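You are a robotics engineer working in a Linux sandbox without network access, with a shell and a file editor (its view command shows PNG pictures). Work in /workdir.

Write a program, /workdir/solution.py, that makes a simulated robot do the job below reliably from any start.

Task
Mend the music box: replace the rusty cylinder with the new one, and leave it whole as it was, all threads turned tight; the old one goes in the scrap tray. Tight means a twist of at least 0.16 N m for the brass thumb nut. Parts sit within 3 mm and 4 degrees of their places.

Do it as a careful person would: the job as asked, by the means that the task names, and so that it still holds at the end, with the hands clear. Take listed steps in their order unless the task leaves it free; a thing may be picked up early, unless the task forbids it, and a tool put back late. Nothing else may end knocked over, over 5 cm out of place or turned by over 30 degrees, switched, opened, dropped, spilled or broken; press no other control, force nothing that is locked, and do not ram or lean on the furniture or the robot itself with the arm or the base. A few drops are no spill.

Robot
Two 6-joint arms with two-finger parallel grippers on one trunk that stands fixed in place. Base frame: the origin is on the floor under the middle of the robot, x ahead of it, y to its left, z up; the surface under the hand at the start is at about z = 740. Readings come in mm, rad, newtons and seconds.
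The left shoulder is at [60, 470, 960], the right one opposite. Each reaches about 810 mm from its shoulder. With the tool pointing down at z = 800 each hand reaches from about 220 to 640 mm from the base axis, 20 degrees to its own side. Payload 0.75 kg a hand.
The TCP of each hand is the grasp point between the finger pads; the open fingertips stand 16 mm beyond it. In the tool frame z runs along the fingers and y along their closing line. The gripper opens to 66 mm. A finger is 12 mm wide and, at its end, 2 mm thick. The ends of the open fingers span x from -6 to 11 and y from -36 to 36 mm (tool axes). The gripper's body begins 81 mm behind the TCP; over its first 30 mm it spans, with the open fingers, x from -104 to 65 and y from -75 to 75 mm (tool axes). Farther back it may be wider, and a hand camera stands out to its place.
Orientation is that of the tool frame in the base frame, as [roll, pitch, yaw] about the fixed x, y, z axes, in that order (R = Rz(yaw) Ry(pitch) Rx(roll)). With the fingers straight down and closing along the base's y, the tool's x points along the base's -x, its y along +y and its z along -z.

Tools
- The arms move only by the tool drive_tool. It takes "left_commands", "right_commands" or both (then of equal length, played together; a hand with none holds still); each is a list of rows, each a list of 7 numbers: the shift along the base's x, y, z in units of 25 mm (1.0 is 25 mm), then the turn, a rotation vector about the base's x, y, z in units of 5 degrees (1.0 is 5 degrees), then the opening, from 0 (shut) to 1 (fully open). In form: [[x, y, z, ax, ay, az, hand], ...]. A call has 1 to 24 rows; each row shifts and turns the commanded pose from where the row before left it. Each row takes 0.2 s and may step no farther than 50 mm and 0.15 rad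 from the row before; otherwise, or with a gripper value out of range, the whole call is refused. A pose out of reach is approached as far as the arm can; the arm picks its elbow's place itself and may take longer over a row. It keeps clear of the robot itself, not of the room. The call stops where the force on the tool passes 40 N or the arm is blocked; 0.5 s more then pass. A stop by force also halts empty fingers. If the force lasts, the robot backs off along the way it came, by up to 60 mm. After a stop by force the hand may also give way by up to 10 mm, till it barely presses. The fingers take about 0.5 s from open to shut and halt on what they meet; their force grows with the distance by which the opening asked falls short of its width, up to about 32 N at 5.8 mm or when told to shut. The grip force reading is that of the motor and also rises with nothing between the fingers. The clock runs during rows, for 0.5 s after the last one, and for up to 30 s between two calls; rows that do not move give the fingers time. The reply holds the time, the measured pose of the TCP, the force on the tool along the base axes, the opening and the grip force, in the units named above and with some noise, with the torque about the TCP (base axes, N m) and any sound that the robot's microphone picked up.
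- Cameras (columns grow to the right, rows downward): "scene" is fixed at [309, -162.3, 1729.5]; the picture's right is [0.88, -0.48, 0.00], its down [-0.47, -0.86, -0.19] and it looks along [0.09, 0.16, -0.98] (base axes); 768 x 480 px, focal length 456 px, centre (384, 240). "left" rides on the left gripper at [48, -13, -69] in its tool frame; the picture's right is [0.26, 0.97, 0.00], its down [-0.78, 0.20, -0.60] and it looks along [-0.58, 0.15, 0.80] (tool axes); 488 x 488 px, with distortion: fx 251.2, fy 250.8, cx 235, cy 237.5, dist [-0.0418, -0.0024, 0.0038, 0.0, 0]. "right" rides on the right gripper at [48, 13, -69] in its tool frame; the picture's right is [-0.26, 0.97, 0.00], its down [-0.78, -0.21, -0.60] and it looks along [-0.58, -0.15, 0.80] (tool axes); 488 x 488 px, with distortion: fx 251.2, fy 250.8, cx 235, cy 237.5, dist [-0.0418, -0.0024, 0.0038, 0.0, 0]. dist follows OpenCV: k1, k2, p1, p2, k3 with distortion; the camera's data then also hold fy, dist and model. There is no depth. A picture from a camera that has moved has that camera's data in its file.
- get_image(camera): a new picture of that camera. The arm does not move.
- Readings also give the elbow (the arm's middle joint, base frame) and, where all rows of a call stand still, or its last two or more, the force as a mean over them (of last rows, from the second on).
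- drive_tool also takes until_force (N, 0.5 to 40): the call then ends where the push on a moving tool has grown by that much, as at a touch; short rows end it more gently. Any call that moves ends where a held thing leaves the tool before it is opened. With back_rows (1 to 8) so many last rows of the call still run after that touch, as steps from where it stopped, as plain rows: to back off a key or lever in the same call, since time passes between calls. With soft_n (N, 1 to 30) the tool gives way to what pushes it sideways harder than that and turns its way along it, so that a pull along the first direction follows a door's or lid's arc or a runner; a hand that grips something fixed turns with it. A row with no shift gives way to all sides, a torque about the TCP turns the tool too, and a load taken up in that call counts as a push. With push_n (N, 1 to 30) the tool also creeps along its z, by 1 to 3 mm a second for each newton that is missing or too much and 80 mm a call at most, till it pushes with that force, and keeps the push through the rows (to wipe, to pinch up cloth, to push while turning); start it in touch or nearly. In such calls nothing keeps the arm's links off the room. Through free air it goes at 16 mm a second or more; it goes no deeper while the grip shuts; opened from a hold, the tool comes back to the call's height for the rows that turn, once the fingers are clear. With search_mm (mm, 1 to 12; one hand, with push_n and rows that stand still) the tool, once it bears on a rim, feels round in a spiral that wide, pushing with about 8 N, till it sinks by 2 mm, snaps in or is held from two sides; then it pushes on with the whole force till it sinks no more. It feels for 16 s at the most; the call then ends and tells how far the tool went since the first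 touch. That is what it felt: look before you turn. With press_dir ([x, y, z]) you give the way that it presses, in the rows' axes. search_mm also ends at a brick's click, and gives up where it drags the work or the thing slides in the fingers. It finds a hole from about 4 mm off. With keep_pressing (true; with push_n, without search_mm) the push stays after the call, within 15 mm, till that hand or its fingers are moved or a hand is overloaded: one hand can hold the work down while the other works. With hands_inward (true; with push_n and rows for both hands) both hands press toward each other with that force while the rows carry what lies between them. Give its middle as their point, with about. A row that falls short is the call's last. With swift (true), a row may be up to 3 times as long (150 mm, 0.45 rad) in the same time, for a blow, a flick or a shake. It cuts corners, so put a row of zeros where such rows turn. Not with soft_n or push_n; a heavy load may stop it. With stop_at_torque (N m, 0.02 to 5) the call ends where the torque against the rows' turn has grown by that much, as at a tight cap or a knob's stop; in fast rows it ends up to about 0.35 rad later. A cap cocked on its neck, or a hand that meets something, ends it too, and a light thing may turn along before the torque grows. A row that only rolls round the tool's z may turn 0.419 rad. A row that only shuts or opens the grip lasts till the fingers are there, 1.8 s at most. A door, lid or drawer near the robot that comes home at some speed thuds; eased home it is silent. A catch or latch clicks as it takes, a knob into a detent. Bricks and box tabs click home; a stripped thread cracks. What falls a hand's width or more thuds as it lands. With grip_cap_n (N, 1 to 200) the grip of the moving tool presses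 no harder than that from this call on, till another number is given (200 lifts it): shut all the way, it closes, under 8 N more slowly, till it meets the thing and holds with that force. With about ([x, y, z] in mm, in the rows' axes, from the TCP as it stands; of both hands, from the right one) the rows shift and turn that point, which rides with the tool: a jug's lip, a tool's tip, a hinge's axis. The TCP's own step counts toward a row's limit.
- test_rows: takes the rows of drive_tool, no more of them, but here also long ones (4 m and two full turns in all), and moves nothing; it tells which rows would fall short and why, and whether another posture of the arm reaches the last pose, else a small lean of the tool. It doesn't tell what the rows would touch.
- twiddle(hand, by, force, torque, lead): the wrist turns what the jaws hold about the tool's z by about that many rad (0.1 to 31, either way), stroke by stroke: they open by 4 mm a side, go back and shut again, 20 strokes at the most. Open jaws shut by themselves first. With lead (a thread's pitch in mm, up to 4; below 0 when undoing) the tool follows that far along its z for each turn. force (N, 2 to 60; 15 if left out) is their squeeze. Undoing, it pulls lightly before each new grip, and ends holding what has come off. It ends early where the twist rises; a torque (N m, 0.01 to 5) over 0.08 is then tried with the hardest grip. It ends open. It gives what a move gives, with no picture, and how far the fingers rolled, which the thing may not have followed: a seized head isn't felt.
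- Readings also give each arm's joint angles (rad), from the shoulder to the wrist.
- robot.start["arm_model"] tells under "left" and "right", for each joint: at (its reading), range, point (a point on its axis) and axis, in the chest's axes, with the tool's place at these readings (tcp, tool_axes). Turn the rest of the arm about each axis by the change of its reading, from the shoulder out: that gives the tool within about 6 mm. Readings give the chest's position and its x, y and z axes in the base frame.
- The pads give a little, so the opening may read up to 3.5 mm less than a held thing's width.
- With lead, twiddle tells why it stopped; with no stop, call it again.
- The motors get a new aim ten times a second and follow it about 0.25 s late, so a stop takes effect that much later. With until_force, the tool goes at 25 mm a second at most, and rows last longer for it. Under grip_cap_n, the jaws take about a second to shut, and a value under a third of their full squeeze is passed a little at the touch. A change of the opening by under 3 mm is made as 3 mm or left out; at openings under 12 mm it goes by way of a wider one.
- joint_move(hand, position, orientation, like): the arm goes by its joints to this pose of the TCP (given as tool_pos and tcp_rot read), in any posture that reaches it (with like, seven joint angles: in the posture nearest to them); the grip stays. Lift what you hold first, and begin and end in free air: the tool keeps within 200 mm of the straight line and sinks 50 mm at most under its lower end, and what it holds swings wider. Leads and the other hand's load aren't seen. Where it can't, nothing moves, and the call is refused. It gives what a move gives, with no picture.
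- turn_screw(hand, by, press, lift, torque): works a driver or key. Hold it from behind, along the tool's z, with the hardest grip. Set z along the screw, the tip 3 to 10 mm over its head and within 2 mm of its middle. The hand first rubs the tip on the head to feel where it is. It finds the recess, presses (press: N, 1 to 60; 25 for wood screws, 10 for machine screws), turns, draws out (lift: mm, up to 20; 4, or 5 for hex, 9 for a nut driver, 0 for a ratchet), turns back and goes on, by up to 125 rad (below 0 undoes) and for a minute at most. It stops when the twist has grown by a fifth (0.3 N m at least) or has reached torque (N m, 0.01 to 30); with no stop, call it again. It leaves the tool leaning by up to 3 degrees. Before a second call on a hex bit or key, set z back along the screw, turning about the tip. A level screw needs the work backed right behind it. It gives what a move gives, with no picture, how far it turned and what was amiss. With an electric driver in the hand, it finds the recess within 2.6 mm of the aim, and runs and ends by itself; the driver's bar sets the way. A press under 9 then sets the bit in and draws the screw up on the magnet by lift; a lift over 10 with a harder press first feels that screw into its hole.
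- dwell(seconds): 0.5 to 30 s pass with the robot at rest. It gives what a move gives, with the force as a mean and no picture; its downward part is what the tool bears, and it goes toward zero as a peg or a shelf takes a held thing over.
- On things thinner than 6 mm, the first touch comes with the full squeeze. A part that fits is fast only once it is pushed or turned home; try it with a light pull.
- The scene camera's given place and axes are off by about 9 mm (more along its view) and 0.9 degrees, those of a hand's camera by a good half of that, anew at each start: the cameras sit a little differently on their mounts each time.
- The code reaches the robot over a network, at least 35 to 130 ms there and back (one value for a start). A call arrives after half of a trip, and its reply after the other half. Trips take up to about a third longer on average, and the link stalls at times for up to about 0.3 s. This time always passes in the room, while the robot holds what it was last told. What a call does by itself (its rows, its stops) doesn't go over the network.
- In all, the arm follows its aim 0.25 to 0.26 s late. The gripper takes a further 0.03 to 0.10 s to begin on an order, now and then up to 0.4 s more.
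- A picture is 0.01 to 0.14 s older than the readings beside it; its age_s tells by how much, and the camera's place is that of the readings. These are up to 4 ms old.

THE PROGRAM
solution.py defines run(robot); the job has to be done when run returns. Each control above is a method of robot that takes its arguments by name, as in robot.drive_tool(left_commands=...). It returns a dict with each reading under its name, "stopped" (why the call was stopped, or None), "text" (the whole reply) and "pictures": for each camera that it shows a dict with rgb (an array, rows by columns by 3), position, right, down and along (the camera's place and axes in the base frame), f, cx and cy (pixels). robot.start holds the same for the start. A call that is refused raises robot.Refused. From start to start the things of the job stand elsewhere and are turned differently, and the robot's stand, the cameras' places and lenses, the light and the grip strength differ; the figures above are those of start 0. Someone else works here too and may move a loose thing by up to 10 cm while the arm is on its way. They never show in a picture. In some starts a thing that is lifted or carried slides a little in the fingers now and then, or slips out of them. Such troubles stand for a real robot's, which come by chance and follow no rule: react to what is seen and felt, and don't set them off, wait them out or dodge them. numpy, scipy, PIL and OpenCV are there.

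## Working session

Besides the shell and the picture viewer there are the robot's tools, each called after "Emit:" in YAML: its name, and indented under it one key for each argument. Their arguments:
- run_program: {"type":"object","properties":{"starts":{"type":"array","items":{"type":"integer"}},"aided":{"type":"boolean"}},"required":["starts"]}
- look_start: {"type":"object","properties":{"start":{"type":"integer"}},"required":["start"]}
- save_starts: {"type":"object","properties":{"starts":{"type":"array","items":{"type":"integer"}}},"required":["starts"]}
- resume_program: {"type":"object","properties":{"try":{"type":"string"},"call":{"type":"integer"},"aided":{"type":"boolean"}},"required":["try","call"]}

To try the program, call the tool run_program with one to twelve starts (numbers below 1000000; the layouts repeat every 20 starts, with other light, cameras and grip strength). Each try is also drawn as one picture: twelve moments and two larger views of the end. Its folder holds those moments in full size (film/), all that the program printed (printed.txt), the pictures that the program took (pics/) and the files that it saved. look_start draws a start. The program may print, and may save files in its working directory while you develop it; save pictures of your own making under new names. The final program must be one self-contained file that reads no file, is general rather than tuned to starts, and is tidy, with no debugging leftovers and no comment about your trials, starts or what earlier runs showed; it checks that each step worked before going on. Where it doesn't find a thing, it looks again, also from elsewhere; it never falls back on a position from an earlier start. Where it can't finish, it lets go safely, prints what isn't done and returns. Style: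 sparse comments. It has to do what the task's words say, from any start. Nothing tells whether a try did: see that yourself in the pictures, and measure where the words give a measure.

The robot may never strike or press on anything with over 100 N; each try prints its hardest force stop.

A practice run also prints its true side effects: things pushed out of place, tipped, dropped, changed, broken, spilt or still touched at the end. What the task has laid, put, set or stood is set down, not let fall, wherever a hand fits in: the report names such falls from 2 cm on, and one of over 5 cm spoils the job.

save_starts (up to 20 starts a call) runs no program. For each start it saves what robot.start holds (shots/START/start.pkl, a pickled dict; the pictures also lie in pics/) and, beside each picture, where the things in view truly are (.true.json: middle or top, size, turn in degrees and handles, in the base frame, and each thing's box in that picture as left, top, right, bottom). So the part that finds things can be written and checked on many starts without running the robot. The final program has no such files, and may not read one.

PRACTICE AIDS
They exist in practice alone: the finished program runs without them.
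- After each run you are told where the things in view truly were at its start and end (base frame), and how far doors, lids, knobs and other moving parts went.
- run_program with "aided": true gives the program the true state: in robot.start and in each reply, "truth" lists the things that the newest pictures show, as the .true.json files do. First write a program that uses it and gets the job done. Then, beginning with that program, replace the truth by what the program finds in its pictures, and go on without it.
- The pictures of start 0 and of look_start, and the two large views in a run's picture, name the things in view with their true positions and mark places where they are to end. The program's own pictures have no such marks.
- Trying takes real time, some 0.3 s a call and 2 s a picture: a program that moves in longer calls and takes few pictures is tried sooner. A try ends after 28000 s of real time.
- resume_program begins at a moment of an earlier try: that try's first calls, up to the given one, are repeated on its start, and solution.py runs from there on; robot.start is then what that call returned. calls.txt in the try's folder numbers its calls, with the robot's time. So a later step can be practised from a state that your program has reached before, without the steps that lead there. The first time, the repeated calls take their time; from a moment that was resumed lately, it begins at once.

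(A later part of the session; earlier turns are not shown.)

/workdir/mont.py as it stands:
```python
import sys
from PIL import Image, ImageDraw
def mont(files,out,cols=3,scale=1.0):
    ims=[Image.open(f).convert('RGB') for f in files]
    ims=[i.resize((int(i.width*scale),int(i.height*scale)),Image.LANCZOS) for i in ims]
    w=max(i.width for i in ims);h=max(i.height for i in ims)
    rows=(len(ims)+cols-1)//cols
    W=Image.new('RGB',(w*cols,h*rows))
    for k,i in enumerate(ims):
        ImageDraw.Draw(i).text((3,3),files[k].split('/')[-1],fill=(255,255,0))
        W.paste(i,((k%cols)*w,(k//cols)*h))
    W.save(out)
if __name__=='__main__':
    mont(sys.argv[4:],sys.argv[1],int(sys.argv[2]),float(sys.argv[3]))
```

View /workdir/v/m.png

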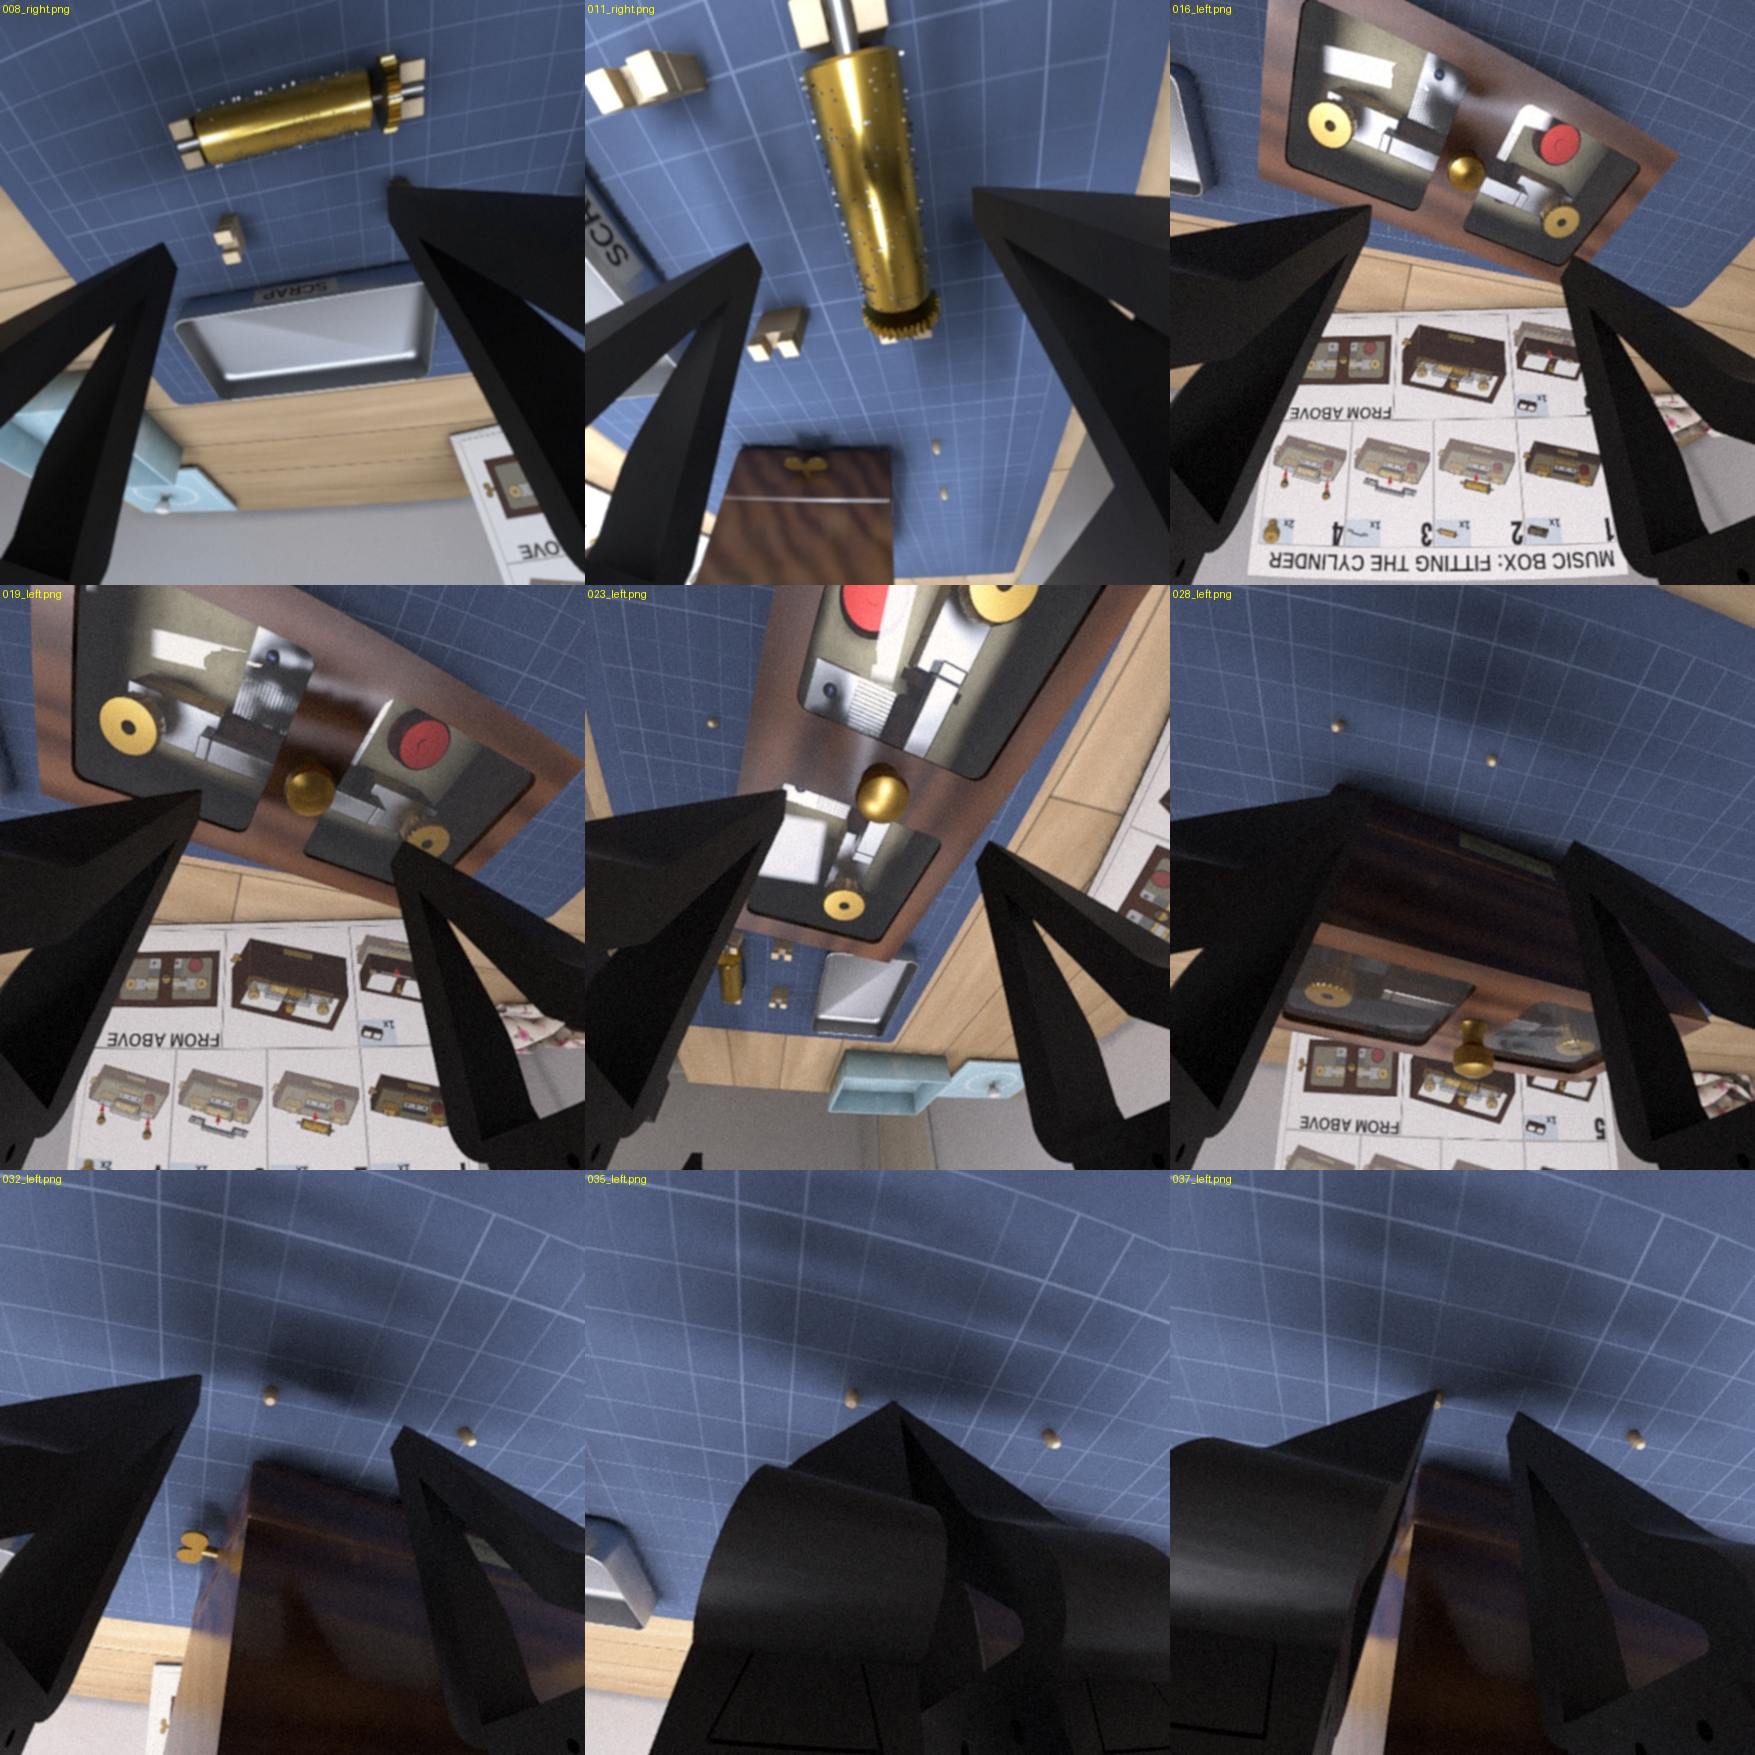

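```bash
cd /workdir; cat > geo.py <<'EOF'
import numpy as np, cv2, pickle, json
from scipy.spatial.transform import Rotation as Rot
from PIL import Image
class Cam:
    def __init__(s,p):
        s.rgb=p['rgb']; s.C=np.array(p['position'],float)
        R=np.array([p['right'],p['down'],p['along']],float).T
        u,_,vt=np.linalg.svd(R); s.R=u@vt
        s.fx=p['f']; s.fy=p.get('fy',p['f']); s.cx=p['cx']; s.cy=p['cy']
        s.d=np.array(p.get('dist',np.zeros(5)),float)
    def proj(s,P):
        q=(np.asarray(P,float)-s.C)@s.R
        z=np.maximum(q[...,2],1e-3)
        x=q[...,0]/z;y=q[...,1]/z
        r2=np.minimum(x*x+y*y,4.0);k1,k2,p1,p2,k3=s.d
        g=1+r2*(k1+r2*(k2+r2*k3))
        u=x*g+2*p1*x*y+p2*(r2+2*x*x); v=y*g+p1*(r2+2*y*y)+2*p2*x*y
        return np.stack([u*s.fx+s.cx,v*s.fy+s.cy],-1)
    def ray(s,uv):
        uv=np.asarray(uv,float)
        K=np.array([[s.fx,0,s.cx],[0,s.fy,s.cy],[0,0,1]])
        n=cv2.undistortPointsIter(uv.reshape(-1,1,2),K,s.d,None,None,(3,30,1e-9)).reshape(uv.shape)
        return np.concatenate([n,np.ones(n.shape[:-1]+(1,))],-1)@s.R.T
    def onz(s,uv,z):
        r=s.ray(uv); return s.C+r*((z-s.C[2])/r[...,2])[...,None]
def ortho(c,x0,x1,y0,y1,z,res=1.0):
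    xs=np.arange(x1,x0,-res);ys=np.arange(y1,y0,-res)
    X,Y=np.meshgrid(xs,ys,indexing='ij')
    uv=c.proj(np.stack([X,Y,np.full_like(X,z)],-1)).astype(np.float32)
    return cv2.remap(c.rgb,uv[...,0],uv[...,1],cv2.INTER_CUBIC)
def load(path):
    p=json.load(open(path[:-4]+'.json')); p['rgb']=np.array(Image.open(path).convert('RGB')); return p
def save(a,path): Image.fromarray(a).save(path)
EOF
python3 -c "
from geo import *
o=[]
for i in [19,13]:
    s=pickle.load(open(f'shots/{i}/start.pkl','rb'))
    c=Cam(s['pictures']['scene'])
    t=[x for x in json.load(open(f'shots/{i}/pics/000_scene.true.json'))['things'] if 'board' in x['name']][0]
    x,y,_=t['centre']
    o.append(ortho(c,x-200,x+200,y-450,y+450,746,0.5))
save(np.concatenate(o,0),'v/o.png')
"; cat runs/002_start0/pics/032_left.json;  cat runs/002_start0/pics/011_right.json
```

```text
{"position": [251.5, -16.4, 864.3], "right": [-0.2561, 0.9666, -0.0104], "down": [0.7743, 0.2115, 0.5964], "along": [0.5788, 0.1447, -0.8026], "f": 251.2, "cx": 235.0, "cy": 237.5, "fy": 250.8, "dist": [-0.0418, -0.0024, 0.0038, 0.0, 0], "model": "radial", "age_s": 0.043}{"position": [305.7, -261.1, 868.5], "right": [-0.9672, 0.2533, 0.0152], "down": [0.2114, 0.7711, 0.6005], "along": [0.1404, 0.5841, -0.7995], "f": 251.2, "cx": 235.0, "cy": 237.5, "fy": 250.8, "dist": [-0.0418, -0.0024, 0.0038, 0.0, 0], "model": "radial", "age_s": 0.042}
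```

View /workdir/v/o.png

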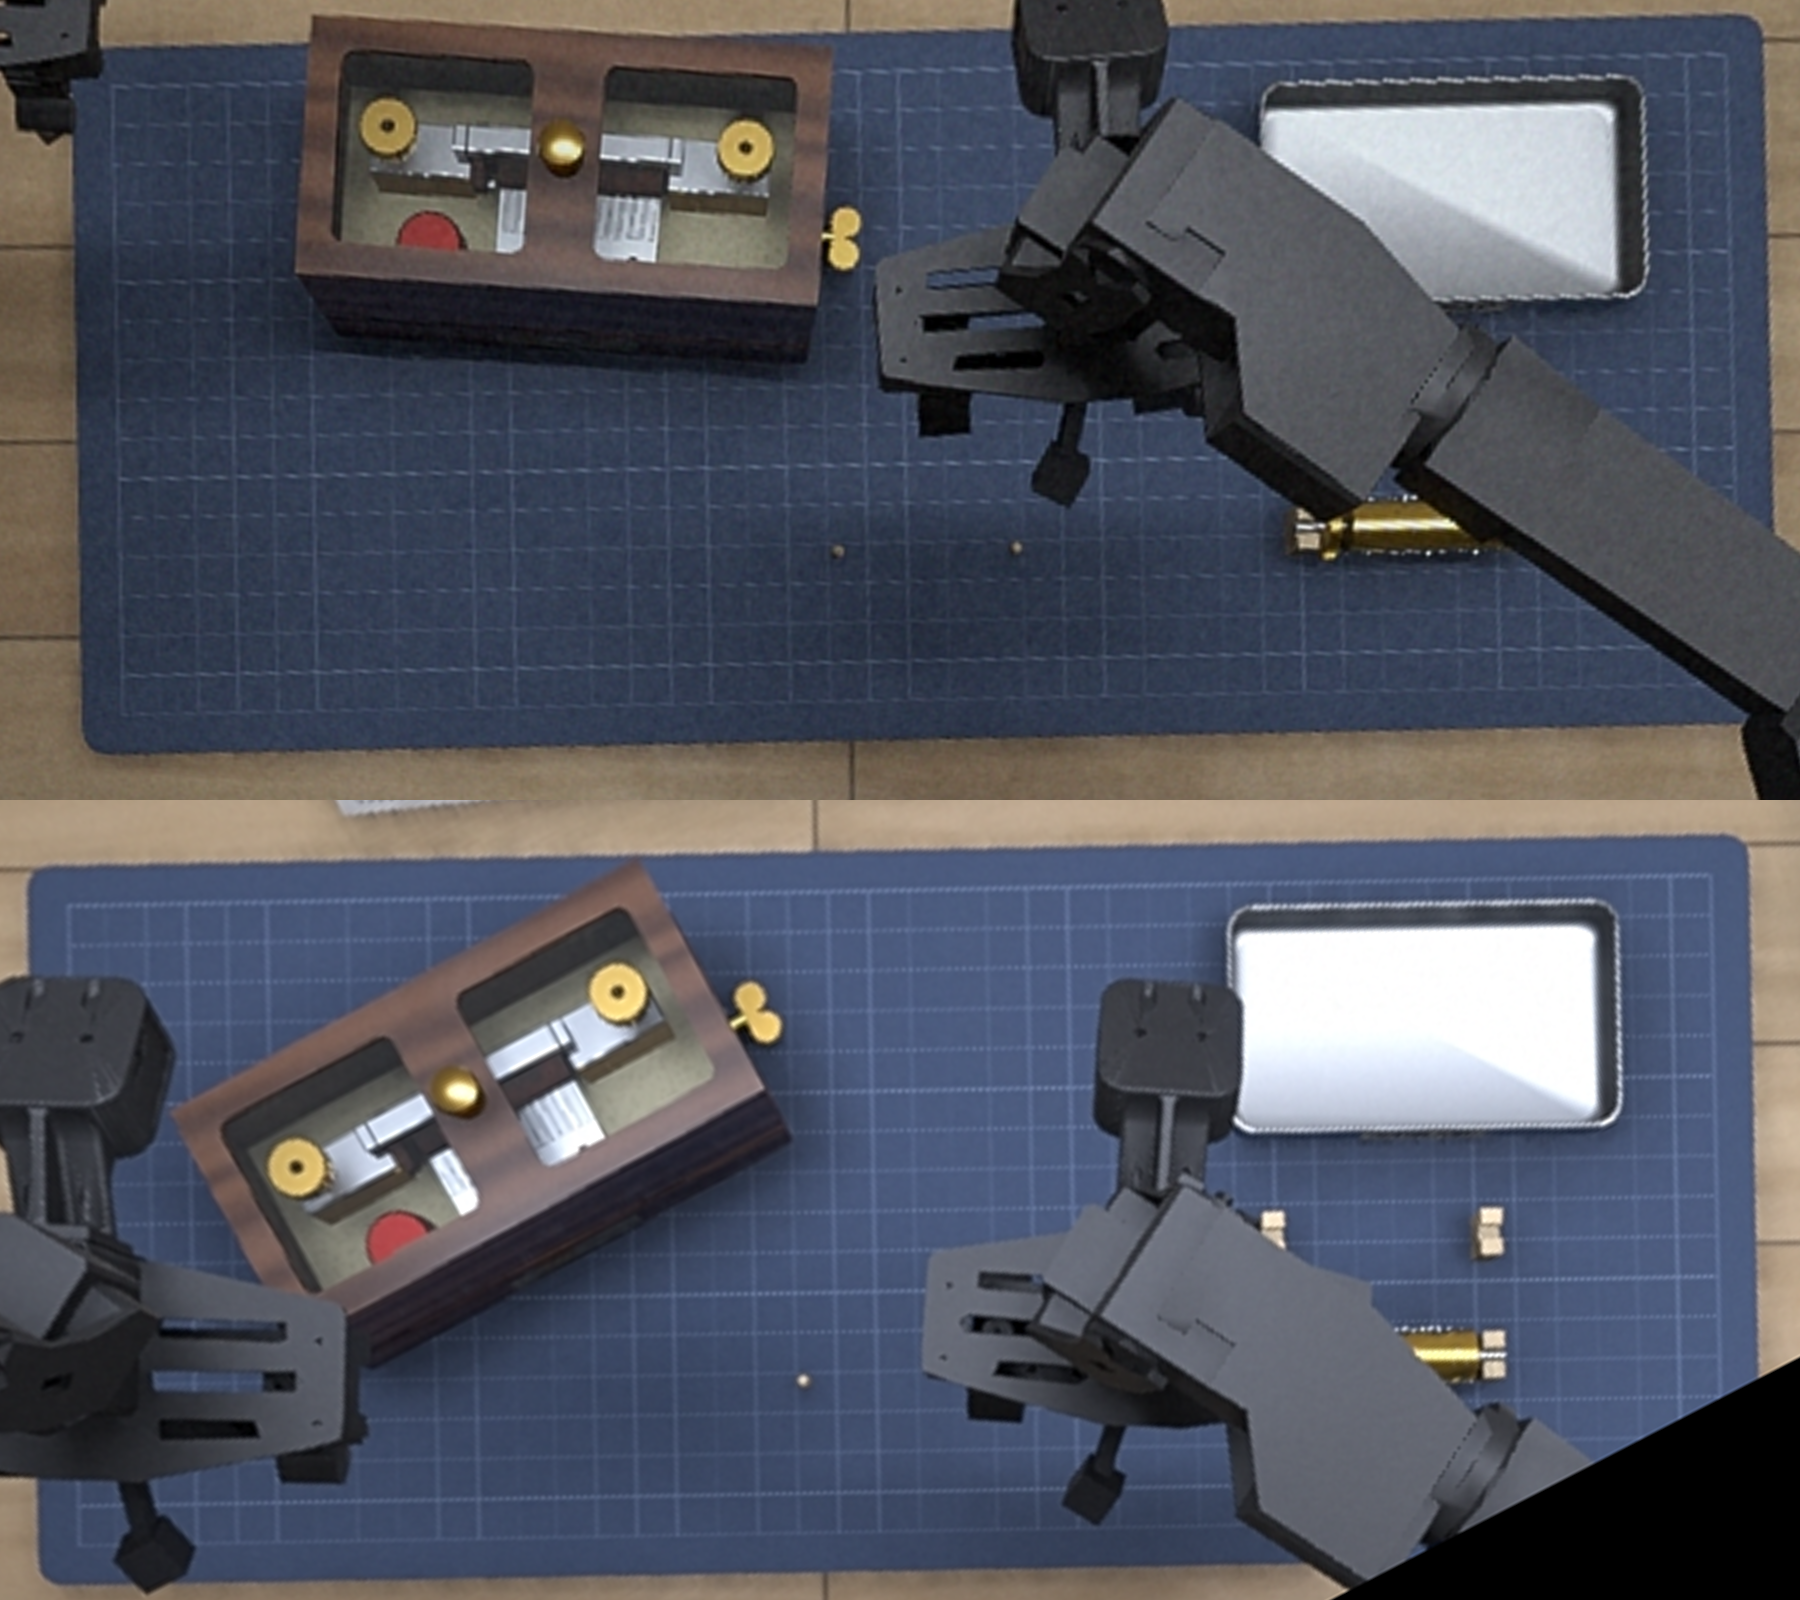

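```bash
cd /workdir
cat > solution.py <<'EOF'
import numpy as np, pickle, os, sys
from scipy.spatial.transform import Rotation as Rot
np.set_printoptions(precision=2,suppress=True,linewidth=200)
def rpy(r): return Rot.from_euler('xyz', r).as_matrix()
def down(yaw):
    return Rot.from_euler('z', yaw, degrees=True).as_matrix() @ np.diag([-1.,1,-1])

def run(robot):
    st = robot.start
    last = st
    h='left'
    cmd=np.array(st[h+'_tool_pos']); Rc=rpy(st[h+'_tcp_rot'])
    log=[]
    def drive(rows,tag='',**kw):
        nonlocal last,cmd,Rc
        last=robot.drive_tool(**{h+'_commands':[list(map(float,r)) for r in rows]},**kw)
        for r in rows:
            cmd=cmd+25*np.array(r[:3]); Rc=Rot.from_rotvec(np.radians(5*np.array(r[3:6]))).as_matrix()@Rc
        p=np.array(last[h+'_tool_pos'])
        log.append((tag,cmd.copy(),Rc.copy(),dict(last)))
        print(tag,'cmd',cmd,'pos',p,'err',p-cmd,np.degrees(Rot.from_matrix(rpy(last[h+'_tcp_rot'])@Rc.T).as_rotvec()),last[h+'_force'],last['t'],last['stopped'] or '')
    def move(p,R,op=1.0,step=30):
        d=np.array(p)-cmd; rv=Rot.from_matrix(R@Rc.T).as_rotvec()
        n=int(max(1,np.ceil(np.linalg.norm(d)/step),np.ceil(np.linalg.norm(rv)/0.14)))
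        drive([list(d/n/25)+list(np.degrees(rv)/n/5)+[op]]*n,'move')
    move([400,200,900],down(0))
    for k in range(2): drive([[0,0,0,0,0,0,1]]*3,'still')
    for ax in range(3):
        for s in [1]*8+[-1]*10:
            r=[0,0,0,0,0,0,1]; r[ax]=s/25
            drive([r],'ax%d %+d'%(ax,s))
    pickle.dump(log,open('log.pkl','wb'))
EOF
```

```text
(no output)
```

Emit:
run_program:
  starts: [0]

```text
start 0: the program ran to its end; ended at 45 s after 57 calls; force stops 0; side effects: none; picture: runs/003_start0/film.png
truly, at the start (base frame, mm): walnut music box case middle [416.0, 78.0, 788.0], turned -99.0 degrees; new cylinder middle [311.0, -214.0, 767.0], turned -90.0 degrees; steel bridge middle [429.0, 86.0, 830.0], turned -99.0 degrees; glazed cover middle [417.0, 88.0, 832.0], turned -99.0 degrees; brass thumb nut middle [442.0, 167.0, 836.0], turned -99.0 degrees; brass thumb nut middle [416.0, 5.0, 836.0], turned -99.0 degrees; rusty cylinder middle [429.0, 86.0, 815.0], turned -99.0 degrees; scrap tray top [476.0, -235.0, 750.0], turned -90.0 degrees; blue craft board middle [389.0, 26.0, 755.0], turned -90.0 degrees; scrap tray middle [476.0, -235.0, 759.0], turned -90.0 degrees
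truly, at the end (base frame, mm): walnut music box case middle [416.0, 78.0, 788.0], turned -99.0 degrees; new cylinder middle [311.0, -214.0, 767.0], turned -90.0 degrees; steel bridge middle [429.0, 86.0, 830.0], turned -99.0 degrees; glazed cover middle [417.0, 88.0, 832.0], turned -99.0 degrees; brass thumb nut middle [442.0, 167.0, 836.0], turned -99.0 degrees; brass thumb nut middle [416.0, 5.0, 836.0], turned -99.0 degrees; rusty cylinder middle [429.0, 86.0, 815.0], turned -99.0 degrees; scrap tray top [476.0, -235.0, 750.0], turned -90.0 degrees; blue craft board middle [389.0, 26.0, 755.0], turned -90.0 degrees; scrap tray middle [476.0, -235.0, 759.0], turned -90.0 degrees; music box leaflet middle [746.0, 138.0, 873.0], turned -74.0 degrees
 [-3.1  3.4 -2.7] [0.21 0.4  0.02] [-2.0, 1.3, -1.0] 29.2 
ax1 -1 cmd [398. 200. 900.] pos [394.6 203.7 897.6] err [-3.4  3.7 -2.4] [0.09 0.4  0.03] [-1.9, 1.4, -1.3] 30.0 
ax1 -1 cmd [398. 199. 900.] pos [394.8 201.6 899.1] err [-3.2  2.6 -0.9] [-0.02  0.23  0.02] [-3.3, 1.7, -1.1] 30.7 
ax1 -1 cmd [398. 198. 900.] pos [394.9 201.5 899.2] err [-3.1  3.5 -0.8] [-0.02  0.23  0.02] [-2.7, 2.9, 0.0] 31.5 
ax2 +1 cmd [398. 198. 901.] pos [395.  201.3 899.3] err [-3.   3.3 -1.7] [-0.02  0.23  0.02] [-1.7, 1.6, -0.4] 32.2 
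ax2 +1 cmd [398. 198. 902.] pos [395.  201.3 900.1] err [-3.   3.3 -1.9] [-0.02  0.34  0.02] [-2.9, 2.3, -1.0] 33.0 
ax2 +1 cmd [398. 198. 903.] pos [394.8 201.2 900.7] err [-3.2  3.2 -2.3] [ 0.09  0.4  -0.03] [-0.9, 1.9, -1.2] 33.7 
ax2 +1 cmd [398. 198. 904.] pos [394.7 201.2 900.9] err [-3.3  3.2 -3.1] [ 0.09  0.52 -0.03] [-1.6, 1.1, -1.1] 34.5 
ax2 +1 cmd [398. 198. 905.] pos [394.4 201.5 901.2] err [-3.6  3.5 -3.8] [ 0.21  0.57 -0.03] [-2.4, 1.5, -0.9] 35.2 
ax2 +1 cmd [398. 198. 906.] pos [394.8 201.4 902.3] err [-3.2  3.4 -3.7] [ 0.21  0.57 -0.03] [-1.3, 1.0, 0.0] 36.0 
ax2 +1 cmd [398. 198. 907.] pos [394.9 201.3 902.5] err [-3.1  3.3 -4.5] [ 0.21  0.52 -0.03] [-1.1, 0.1, -1.3] 36.8 
ax2 +1 cmd [398. 198. 908.] pos [394.5 201.6 902.7] err [-3.5  3.6 -5.3] [ 0.32  0.69 -0.04] [-1.3, 0.5, -1.4] 37.5 
ax2 -1 cmd [398. 198. 907.] pos [394.9 201.2 903.2] err [-3.1  3.2 -3.8] [ 0.32  0.57 -0.04] [-1.2, 0.9, -2.0] 38.3 
ax2 -1 cmd [398. 198. 906.] pos [395.  201.1 903.4] err [-3.   3.1 -2.6] [ 0.21  0.57 -0.03] [-0.6, 0.4, 0.3] 39.0 
ax2 -1 cmd [398. 198. 905.] pos [395.4 200.7 903.5] err [-2.6  2.7 -1.5] [ 0.09  0.52 -0.03] [0.8, -0.3, 0.7] 39.8 
ax2 -1 cmd [398. 198. 904.] pos [395.7 200.4 903.5] err [-2.3  2.4 -0.5] [0.09 0.4  0.03] [-0.1, 0.6, 0.5] 40.5 
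ax2 -1 cmd [398. 198. 903.] pos [396.4 199.8 903.4] err [-1.6  1.8  0.4] [-0.09  0.17 -0.02] [-0.9, -0.3, 0.6] 41.3 
ax2 -1 cmd [398. 198. 902.] pos [396.9 199.4 903.3] err [-1.1  1.4  1.3] [-0.21  0.11 -0.02] [0.2, -0.8, 1.1] 42.0 
ax2 -1 cmd [398. 198. 901.] pos [397.2 199.3 903.4] err [-0.8  1.3  2.4] [-0.26  0.   -0.03] [-0.2, 0.6, 1.5] 42.8 
ax2 -1 cmd [398. 198. 900.] pos [397.2 199.3 903.3] err [-0.8  1.3  3.3] [-0.26  0.   -0.03] [-0.3, 0.3, 0.7] 43.5 
ax2 -1 cmd [398. 198. 899.] pos [397.6 198.8 903.2] err [-0.4  0.8  4.2] [-0.38 -0.17 -0.03] [1.3, -0.1, 1.6] 44.3 
ax2 -1 cmd [398. 198. 898.] pos [397.6 198.8 902.3] err [-0.4  0.8  4.3] [-0.49 -0.29 -0.04] [1.3, -1.1, 0.7] 45.0
```

```bash
cd /workdir; cat runs/003_start0/printed.txt | head -42
```

```text
move cmd [400. 200. 900.] pos [398.4 200.5 905.5] err [-1.6  0.5  5.5] [-0.49 -0.52  0.15] [0.5, -0.6, 1.4] 2.0 
still cmd [400. 200. 900.] pos [398.4 200.6 905. ] err [-1.6  0.6  5. ] [-0.49 -0.52  0.15] [0.2, -0.9, 0.8] 3.1 
still cmd [400. 200. 900.] pos [398.2 200.7 904.9] err [-1.8  0.7  4.9] [-0.43 -0.4   0.15] [0.4, -0.8, 1.0] 4.3 
ax0 +1 cmd [401. 200. 900.] pos [398.1 200.9 902.7] err [-2.9  0.9  2.7] [-0.32 -0.23  0.09] [-0.9, 1.2, 1.0] 5.0 
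ax0 +1 cmd [402. 200. 900.] pos [397.7 201.2 901.8] err [-4.3  1.2  1.8] [-0.21 -0.11  0.09] [-1.1, 1.4, 0.8] 5.8 
ax0 +1 cmd [403. 200. 900.] pos [398.1 201.  900.6] err [-4.9  1.   0.6] [-0.09 -0.    0.09] [-2.7, 2.8, -0.4] 6.5 
ax0 +1 cmd [404. 200. 900.] pos [400.  201.4 900.1] err [-4.   1.4  0.1] [-0.09 -0.    0.09] [-3.3, 2.6, -0.5] 7.3 
ax0 +1 cmd [405. 200. 900.] pos [401.1 201.  900.6] err [-3.9  1.   0.6] [-0.09 -0.11  0.09] [-3.8, 2.2, -0.7] 8.0 
ax0 +1 cmd [406. 200. 900.] pos [402.2 200.9 900. ] err [-3.8  0.9 -0. ] [-0.09 -0.11  0.09] [-3.4, 2.1, 0.0] 8.8 
ax0 +1 cmd [407. 200. 900.] pos [403.  200.5 900.7] err [-4.   0.5  0.7] [-0.09 -0.    0.09] [-2.8, 2.3, -0.2] 9.5 
ax0 +1 cmd [408. 200. 900.] pos [403.9 200.6 900.1] err [-4.1  0.6  0.1] [-0.09 -0.    0.09] [-2.9, 2.0, 0.0] 10.3 
ax0 -1 cmd [407. 200. 900.] pos [404.  200.6 900.2] err [-3.   0.6  0.2] [-0.09 -0.    0.09] [-1.5, 0.7, 0.4] 11.0 
ax0 -1 cmd [406. 200. 900.] pos [404.1 200.7 900.2] err [-1.9  0.7  0.2] [-0.09 -0.    0.09] [0.8, 0.4, 0.4] 11.8 
ax0 -1 cmd [405. 200. 900.] pos [404.  200.7 900.2] err [-1.   0.7  0.2] [-0.09 -0.    0.09] [1.5, -0.7, -0.2] 12.5 
ax0 -1 cmd [404. 200. 900.] pos [403.6 201.  899.7] err [-0.4  1.  -0.3] [-0.02 -0.    0.09] [2.9, -1.9, -0.3] 13.3 
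ax0 -1 cmd [403. 200. 900.] pos [403.5 201.1 899.6] err [ 0.5  1.1 -0.4] [-0.02  0.11  0.09] [2.2, -2.1, 1.2] 14.0 
ax0 -1 cmd [402. 200. 900.] pos [401.8 201.3 897.6] err [-0.2  1.3 -2.4] [ 0.15  0.29 -0.03] [3.0, -2.5, -0.4] 14.8 
ax0 -1 cmd [401. 200. 900.] pos [400.6 200.9 897. ] err [-0.4  0.9 -3. ] [ 0.15  0.29 -0.03] [3.0, -1.4, 0.8] 15.5 
ax0 -1 cmd [400. 200. 900.] pos [400.5 200.9 896.9] err [ 0.5  0.9 -3.1] [ 0.15  0.29 -0.03] [3.4, -2.1, 0.4] 16.3 
ax0 -1 cmd [399. 200. 900.] pos [397.8 201.4 894.3] err [-1.2  1.4 -5.7] [0.38 0.52 0.02] [3.1, -3.3, -0.4] 17.0 
ax0 -1 cmd [398. 200. 900.] pos [397.  201.1 894.1] err [-1.   1.1 -5.9] [0.38 0.63 0.02] [3.5, -1.9, -0.1] 17.8 
ax1 +1 cmd [398. 201. 900.] pos [396.5 201.2 894.1] err [-1.5  0.2 -5.9] [0.49 0.63 0.02] [4.1, -3.4, -0.6] 18.5 
ax1 +1 cmd [398. 202. 900.] pos [395.6 201.9 894.1] err [-2.4 -0.1 -5.9] [0.49 0.63 0.02] [3.2, -2.6, -0.4] 19.3 
ax1 +1 cmd [398. 203. 900.] pos [396.1 202.8 893.9] err [-1.9 -0.2 -6.1] [0.49 0.63 0.09] [2.5, -2.8, -0.4] 20.0 
ax1 +1 cmd [398. 204. 900.] pos [396.  202.9 894. ] err [-2.  -1.1 -6. ] [0.49 0.63 0.09] [3.2, -4.2, -0.1] 20.8 
ax1 +1 cmd [398. 205. 900.] pos [396.3 204.1 893.9] err [-1.7 -0.9 -6.1] [0.49 0.63 0.09] [3.1, -2.2, -0.1] 21.5 
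ax1 +1 cmd [398. 206. 900.] pos [396.1 205.3 894.2] err [-1.9 -0.7 -5.8] [0.49 0.63 0.09] [3.3, -2.8, 0.3] 22.3 
ax1 +1 cmd [398. 207. 900.] pos [395.9 206.8 894.6] err [-2.1 -0.2 -5.4] [0.49 0.63 0.09] [3.9, -2.8, -1.8] 23.0 
ax1 +1 cmd [398. 208. 900.] pos [395.9 208.  895.2] err [-2.1 -0.  -4.8] [0.38 0.63 0.09] [3.4, -2.7, -0.4] 23.8 
ax1 -1 cmd [398. 207. 900.] pos [396.  208.1 895.3] err [-2.   1.1 -4.7] [0.38 0.63 0.09] [3.2, -2.4, -0.9] 24.5 
ax1 -1 cmd [398. 206. 900.] pos [396.  208.1 895.3] err [-2.   2.1 -4.7] [0.38 0.52 0.09] [0.6, -0.3, -2.1] 25.3 
ax1 -1 cmd [398. 205. 900.] pos [395.9 207.9 895.4] err [-2.1  2.9 -4.6] [0.38 0.52 0.09] [1.2, -0.9, -1.2] 26.0 
ax1 -1 cmd [398. 204. 900.] pos [395.1 207.  895.5] err [-2.9  3.  -4.5] [0.38 0.52 0.02] [-0.2, -0.1, -1.0] 26.8 
ax1 -1 cmd [398. 203. 900.] pos [394.9 205.6 896.2] err [-3.1  2.6 -3.8] [0.32 0.4  0.02] [-1.2, 1.1, -1.3] 27.7 
ax1 -1 cmd [398. 202. 900.] pos [395.1 204.9 897.1] err [-2.9  2.9 -2.9] [0.21 0.52 0.09] [-1.3, 2.6, -2.0] 28.5 
ax1 -1 cmd [398. 201. 900.] pos [394.9 204.4 897.3] err [-3.1  3.4 -2.7] [0.21 0.4  0.02] [-2.0, 1.3, -1.0] 29.2 
ax1 -1 cmd [398. 200. 900.] pos [394.6 203.7 897.6] err [-3.4  3.7 -2.4] [0.09 0.4  0.03] [-1.9, 1.4, -1.3] 30.0 
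ax1 -1 cmd [398. 199. 900.] pos [394.8 201.6 899.1] err [-3.2  2.6 -0.9] [-0.02  0.23  0.02] [-3.3, 1.7, -1.1] 30.7 
ax1 -1 cmd [398. 198. 900.] pos [394.9 201.5 899.2] err [-3.1  3.5 -0.8] [-0.02  0.23  0.02] [-2.7, 2.9, 0.0] 31.5 
ax2 +1 cmd [398. 198. 901.] pos [395.  201.3 899.3] err [-3.   3.3 -1.7] [-0.02  0.23  0.02] [-1.7, 1.6, -0.4] 32.2 
ax2 +1 cmd [398. 198. 902.] pos [395.  201.3 900.1] err [-3.   3.3 -1.9] [-0.02  0.34  0.02] [-2.9, 2.3, -1.0] 33.0 
ax2 +1 cmd [398. 198. 903.] pos [394.8 201.2 900.7] err [-3.2  3.2 -2.3] [ 0.09  0.4  -0.03] [-0.9, 1.9, -1.2] 33.7 
```

```bash
cd /workdir; cat > kin.py <<'EOF'
import numpy as np
from scipy.spatial.transform import Rotation as Rot
J=[0,1,3,4,5,6]
def rv2m(v): return Rot.from_rotvec(v).as_matrix()
def m2rv(m): return Rot.from_matrix(m).as_rotvec()
def rpy(r): return Rot.from_euler('xyz', r).as_matrix()
class Kin:
    def __init__(s,st,h):
        m=st['arm_model'][h]
        c=np.array(st['chest position']); 
        s.at=np.array(m['at'])[J]; s.pt=np.array(m['point'])[J]+[0,0,960.]; a=np.array(m['axis'])[J]; s.ax=a/np.linalg.norm(a,axis=1)[:,None]
        s.tcp=np.array(m['tcp'])+[0,0,960.]; u,_,vt=np.linalg.svd(np.array(m['tool_axes']).T); s.R=u@vt
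    def fk(s,q):
        R=np.eye(3);t=np.zeros(3);A=[];P=[]
        for i in range(6):
            A.append(R@s.ax[i]);P.append(R@s.pt[i]+t)
            r=rv2m(s.ax[i]*(q[i]-s.at[i]))
            t=t+R@(s.pt[i]-r@s.pt[i]);R=R@r
        p=R@s.tcp+t;A=np.array(A);P=np.array(P)
        return p,R@s.R,np.vstack([np.cross(A,p-P).T,A.T])
    def ik(s,p,R,q):
        q=np.array(q,float)
        for _ in range(20):
            a,B,Jm=s.fk(q)
            e=np.r_[p-a,m2rv(R@B.T)]
            q+=np.linalg.solve(Jm,e)
            if np.abs(e).max()<1e-6:break
        return q
EOF
python3 -c "
from kin import *
import pickle
np.set_printoptions(precision=1,suppress=True,linewidth=200)
st=pickle.load(open('shots/0/start.pkl','rb'));k=Kin(st,'left')
L=pickle.load(open('runs/003_start0/log.pkl','rb'))
for tag,c,Rc,r in L[:45]:
    q=np.array(r['left_joint angles'])[J]
    p,R,_=k.fk(q)
    qc=k.ik(c,Rc,q); qm=k.ik(np.array(r['left_tool_pos']),rpy(r['left_tcp_rot']),q)
    print(tag,p-r['left_tool_pos'],'q',1000*(q-L[0][3]['left_joint angles'][0]*0-np.array(L[0][3]['left_joint angles'])[J]),'cmd-q',1000*(qc-q),'ik-q',1000*(qm-q))
"
```

```text
move [-0.1 -0.1 -0. ] q [0. 0. 0. 0. 0. 0.] cmd-q [-1.1 18.6 -9.4 -1.5  2.  -4.1] ik-q [-0.2 -0.8  1.1 -0.3 -1.6 -1.1]
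still [-0.3 -0.1 -0.1] q [ 0.  0.  2.  0. -2.  0.] cmd-q [ -1.1  18.6 -11.4  -1.5   4.   -4.1] ik-q [-0.4 -0.4  0.2 -0.3 -1.1 -1.3]
still [-0.1 -0.2  0. ] q [ 0.  0.  2.  0. -2.  0.] cmd-q [ -1.1  18.6 -11.4  -1.5   4.   -4.1] ik-q [-0.5  0.4 -0.6  0.2  1.1 -1.6]
ax0 +1 [-0.2 -0.2  0.1] q [ 0.  5.  2.  0. -2. -2.] cmd-q [ -2.5  16.  -15.2  -1.5   5.4  -3.5] ik-q [-0.9 -0.1  0.4  0.6 -0.7 -1.1]
ax0 +1 [ 0.1 -0.4  0.1] q [ 0.  7.  2.  0. -2. -2.] cmd-q [ -3.9  16.4 -19.   -1.5   6.7  -4.9] ik-q [-0.7 -0.7  1.5  0.2 -0.4 -0.7]
ax0 +1 [ 0.  -0.5  0.1] q [ 0. 11.  0.  0. -2. -2.] cmd-q [ -5.4  14.7 -20.7  -1.5   8.1  -6.3] ik-q [-0.7 -0.1  0.6 -0.1  0.7 -0.7]
ax0 +1 [ 0.2 -0.3 -0.2] q [-4. 16. -5.  0. -2. -6.] cmd-q [ -2.8  12.1 -19.5  -1.5   9.5  -3.7] ik-q [-0.2 -0.7  0.5 -0.1  1.4 -0.1]
ax0 +1 [-0.4  0.3 -0.7] q [-5. 18. -8.  0.  1. -7.] cmd-q [ -3.2  12.5 -20.3  -1.5   8.   -4.1] ik-q [ 0.5 -1.  -1.1 -1.5 -0.3  1.2]
ax0 +1 [-0.1 -0.7  0.2] q [ -5.  21. -14.   0.   1.  -7.] cmd-q [ -4.6  11.9 -18.1  -1.5   9.4  -5.5] ik-q [-0.9 -0.4  1.4 -1.5 -0.4 -0.2]
ax0 +1 [ 0.1 -0.1  0. ] q [ -7.  23. -19.   0.   5.  -9.] cmd-q [ -4.   12.3 -16.9  -1.5   6.8  -4.9] ik-q [ 0.2  0.3 -0.4 -0.1  1.3  0.3]
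ax0 +1 [ 0.1  0.3 -0.1] q [ -9.  26. -21.   0.   5. -11.] cmd-q [ -3.4  11.7 -18.8  -1.5   8.2  -4.3] ik-q [ 0.7  0.  -0.6 -0.1  0.7  0.8]
ax0 -1 [0.3 0.1 0. ] q [ -9.  26. -22.   0.   5. -11.] cmd-q [ -2.    9.3 -13.9  -1.5   6.8  -2.9] ik-q [ 0.6  0.1 -0.1 -0.1  1.1  0.7]
ax0 -1 [ 0.2 -0.   0. ] q [ -9.  26. -22.   0.   5. -11.] cmd-q [ -0.6   6.9 -10.1  -1.5   5.4  -1.5] ik-q [ 0.2  0.2 -0.2 -0.1  1.2  0.3]
ax0 -1 [ 0.3 -0.   0. ] q [ -9.  26. -22.   0.   5. -11.] cmd-q [ 0.8  4.5 -6.3 -1.5  4.  -0.1] ik-q [ 0.4 -0.1  0.2 -0.1  1.   0.5]
ax0 -1 [ 0.4 -0.1  0.3] q [ -9.  26. -21.   0.   5. -11.] cmd-q [ 2.2  2.1 -3.5 -1.5  2.5  1.3] ik-q [ 0.8 -0.5  1.7 -1.1 -0.3  1.3]
ax0 -1 [ 0.   0.1 -0.2] q [ -9.  26. -19.   0.   5. -11.] cmd-q [ 3.6 -0.3 -1.7 -1.5  1.1  2.7] ik-q [ 0.2  0.2 -1.   0.2  1.3  0.2]
ax0 -1 [-0.6 -0.4  0.4] q [ -5.  26. -14.   0.   5.  -9.] cmd-q [ 1.1 -2.6 -3.  -1.5 -0.3  2.1] ik-q [-1.5  1.   0.  -0.3 -1.3 -1.5]
ax0 -1 [-0.  -0.1 -0.1] q [ -4.  26. -10.   0.   1.  -6.] cmd-q [ 1.5 -5.  -3.2 -1.5  2.4  0.5] ik-q [-0.1 -0.3  0.3 -0.3 -0.3 -2.1]
ax0 -1 [ 0.1 -0.1  0. ] q [ -4.  26. -10.   0.   1.  -6.] cmd-q [ 2.9 -7.4  0.6 -1.5  1.   1.9] ik-q [ 0.1 -0.4  0.8 -0.3 -0.7 -1.9]
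ax0 -1 [-0.4 -0.3 -0.1] q [ 0. 26.  0.  0. -2. -4.] cmd-q [ 0.3 -9.7 -5.7 -1.5  2.6  1.4] ik-q [-0.7 -0.7  0.9 -1.  -1.9  0.5]
ax0 -1 [-0.3 -0.5  0. ] q [ 2. 25.  2.  0. -4. -2.] cmd-q [ -0.2 -11.1  -4.   -1.5   3.2   0.8] ik-q [-1.6  0.2 -0.2  0.4  0.9 -0.9]
ax1 +1 [-0.2 -0.3  0.3] q [ 2. 23.  4.  0. -4. -2.] cmd-q [ -2.  -11.   -3.   -1.5   2.2  -1. ] ik-q [-0.3  1.6 -1.2 -1.3  1.8  1. ]
ax1 +1 [-0.5 -0.1 -0.1] q [ 2. 21.  9.  0. -4. -2.] cmd-q [ -3.8 -10.8  -5.1  -1.5   1.1  -2.8] ik-q [-0.3  0.2 -0.8 -1.3 -0.2  1.1]
ax1 +1 [-0.1 -0.6  0. ] q [ 0. 21.  9.  0. -6. -2.] cmd-q [ -3.7 -12.7  -2.2  -1.5   2.   -4.6] ik-q [-0.6 -0.1  0.3 -1.3  0.9 -0.1]
ax1 +1 [-0.4 -0.3  0.3] q [ 0. 19. 11.  0. -6. -2.] cmd-q [ -5.5 -12.6  -1.2  -1.5   0.9  -6.4] ik-q [-0.7  1.4 -1.2 -1.3  0.9 -0.1]
ax1 +1 [ 0.4 -0.2  0.4] q [-4. 19. 11.  0. -6. -4.] cmd-q [ -3.3 -14.4   1.7  -1.5  -0.1  -6.3] ik-q [ 0.7 -0.   1.4 -1.4 -0.3 -0.7]
ax1 +1 [-0.2 -0.3  0. ] q [-5. 16. 16.  0. -7. -7.] cmd-q [ -4.1 -13.3  -0.4  -1.5  -0.2  -5.1] ik-q [-0.2 -0.1  0.2 -1.4  0.   0.4]
ax1 +1 [-0.2 -0.5 -0. ] q [-7. 12. 21.  0. -9. -9.] cmd-q [ -4.  -11.1  -2.5  -1.5   0.8  -5. ] ik-q [-0.6  0.1 -0.3 -1.4  1.3 -0.1]
ax1 +1 [-0.5 -0.4 -0.4] q [ -9.   9.  25.   0.  -9. -11.] cmd-q [-3.8 -9.9 -3.7 -1.5 -0.2 -4.8] ik-q [-1.6 -0.7 -0.6  0.2  0.1 -1.7]
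ax1 -1 [-0.2  0.3 -0.2] q [-11.   7.  27.   0. -11. -13.] cmd-q [ 0.  -6.1 -8.5 -1.5  2.8 -1. ] ik-q [ 0.1  1.2 -2.8  0.2  2.4 -0. ]
ax1 -1 [ 0.   0.6 -0.2] q [-11.   7.  27.  -2. -11. -11.] cmd-q [  1.9  -4.3 -11.4   0.5   3.8  -1.1] ik-q [ 0.7  0.3 -1.3  0.9  0.3 -0.9]
ax1 -1 [-0.4  0.1 -0.3] q [ -9.   7.  27.  -2. -11. -11.] cmd-q [  1.7  -2.4 -14.3   0.5   4.9   0.7] ik-q [-0.8  0.3 -1.7  0.9  0.7 -0.4]
ax1 -1 [-0.1  0.3 -0.4] q [ -7.   7.  27.  -2. -11.  -9.] cmd-q [  1.5  -0.6 -17.2   0.5   5.9   0.6] ik-q [ 0.  -0.1 -1.5  0.9  0.8 -0.7]
ax1 -1 [-0.2 -0.1 -0. ] q [-4.  7. 23.  0. -9. -7.] cmd-q [  0.3   1.3 -16.2  -1.5   5.    0.4] ik-q [ 0.1 -0.2  0.2 -1.5 -0.9  0.5]
ax1 -1 [-0.1  0.1 -0.1] q [-4.  7. 20.  1. -7. -7.] cmd-q [  2.2   3.2 -16.1  -2.5   4.1   2.2] ik-q [-0.2  0.5 -1.2  0.6  1.2  0.1]
ax1 -1 [-0.6  0.  -0.3] q [-2.  7. 20.  1. -6. -7.] cmd-q [  2.    5.  -19.   -2.5   4.2   4. ] ik-q [-0.5 -0.3 -0.8 -0.8 -1.1  1.3]
ax1 -1 [ 0.2  0.3 -0.1] q [-2.  7. 18.  1. -6. -6.] cmd-q [  3.8   6.9 -20.   -2.5   5.2   4.8] ik-q [ 0.5 -0.8  1.   0.9 -1.6  0.7]
ax1 -1 [ 0.2  0.1 -0.2] q [ 2.  7. 13.  1. -6. -2.] cmd-q [  1.6   8.8 -18.   -2.5   6.3   2.6] ik-q [ 0.2 -0.7  0.2  0.6  0.5  0.4]
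ax1 -1 [ 0.1  0.2 -0.3] q [ 2.  7. 13.  1. -6. -2.] cmd-q [  3.4  10.7 -20.9  -2.5   7.4   4.4] ik-q [ 0.2 -0.4 -0.6  0.6  1.   0.4]
ax2 +1 [ 0.   0.4 -0.4] q [ 2.  7. 13.  1. -6. -2.] cmd-q [  3.4   9.3 -22.5  -2.5  10.3   4.4] ik-q [ 0.5  0.1 -1.7  0.6  1.6  0.6]
ax2 +1 [-0.2 -0.  -0.1] q [ 3.  7.  9.  1.  0. -2.] cmd-q [  2.4   8.  -20.   -2.5   7.2   4.4] ik-q [-1.1 -0.1 -0.4  2.   0.  -0.5]
ax2 +1 [-0.2  0.3 -0.2] q [ 3.  7.  7.  1.  5. -2.] cmd-q [  2.4   6.7 -19.6  -2.5   5.    4.4] ik-q [-0.2  0.1 -0.8  0.9 -0.7 -0.1]
ax2 +1 [-0.2  0.4 -0.1] q [ 3.  7.  6.  1.  7. -2.] cmd-q [  2.4   5.4 -20.2  -2.5   5.9   4.4] ik-q [-0.6  0.5 -1.2  2.3 -0.1 -1.1]
ax2 +1 [-0.4  0.4 -0.4] q [ 3.  7.  6.  1. 10. -2.] cmd-q [  2.4   4.1 -21.8  -2.5   5.8   4.4] ik-q [-0.3  0.1 -1.6  1.3 -0.3 -0.4]
ax2 +1 [ 0.1 -0.2  0.1] q [ 3.  7.  0.  1. 14. -2.] cmd-q [  2.4   2.8 -17.4  -2.5   4.7   4.4] ik-q [-0.7 -0.3  0.9  1.2 -0.5 -0.8]
```

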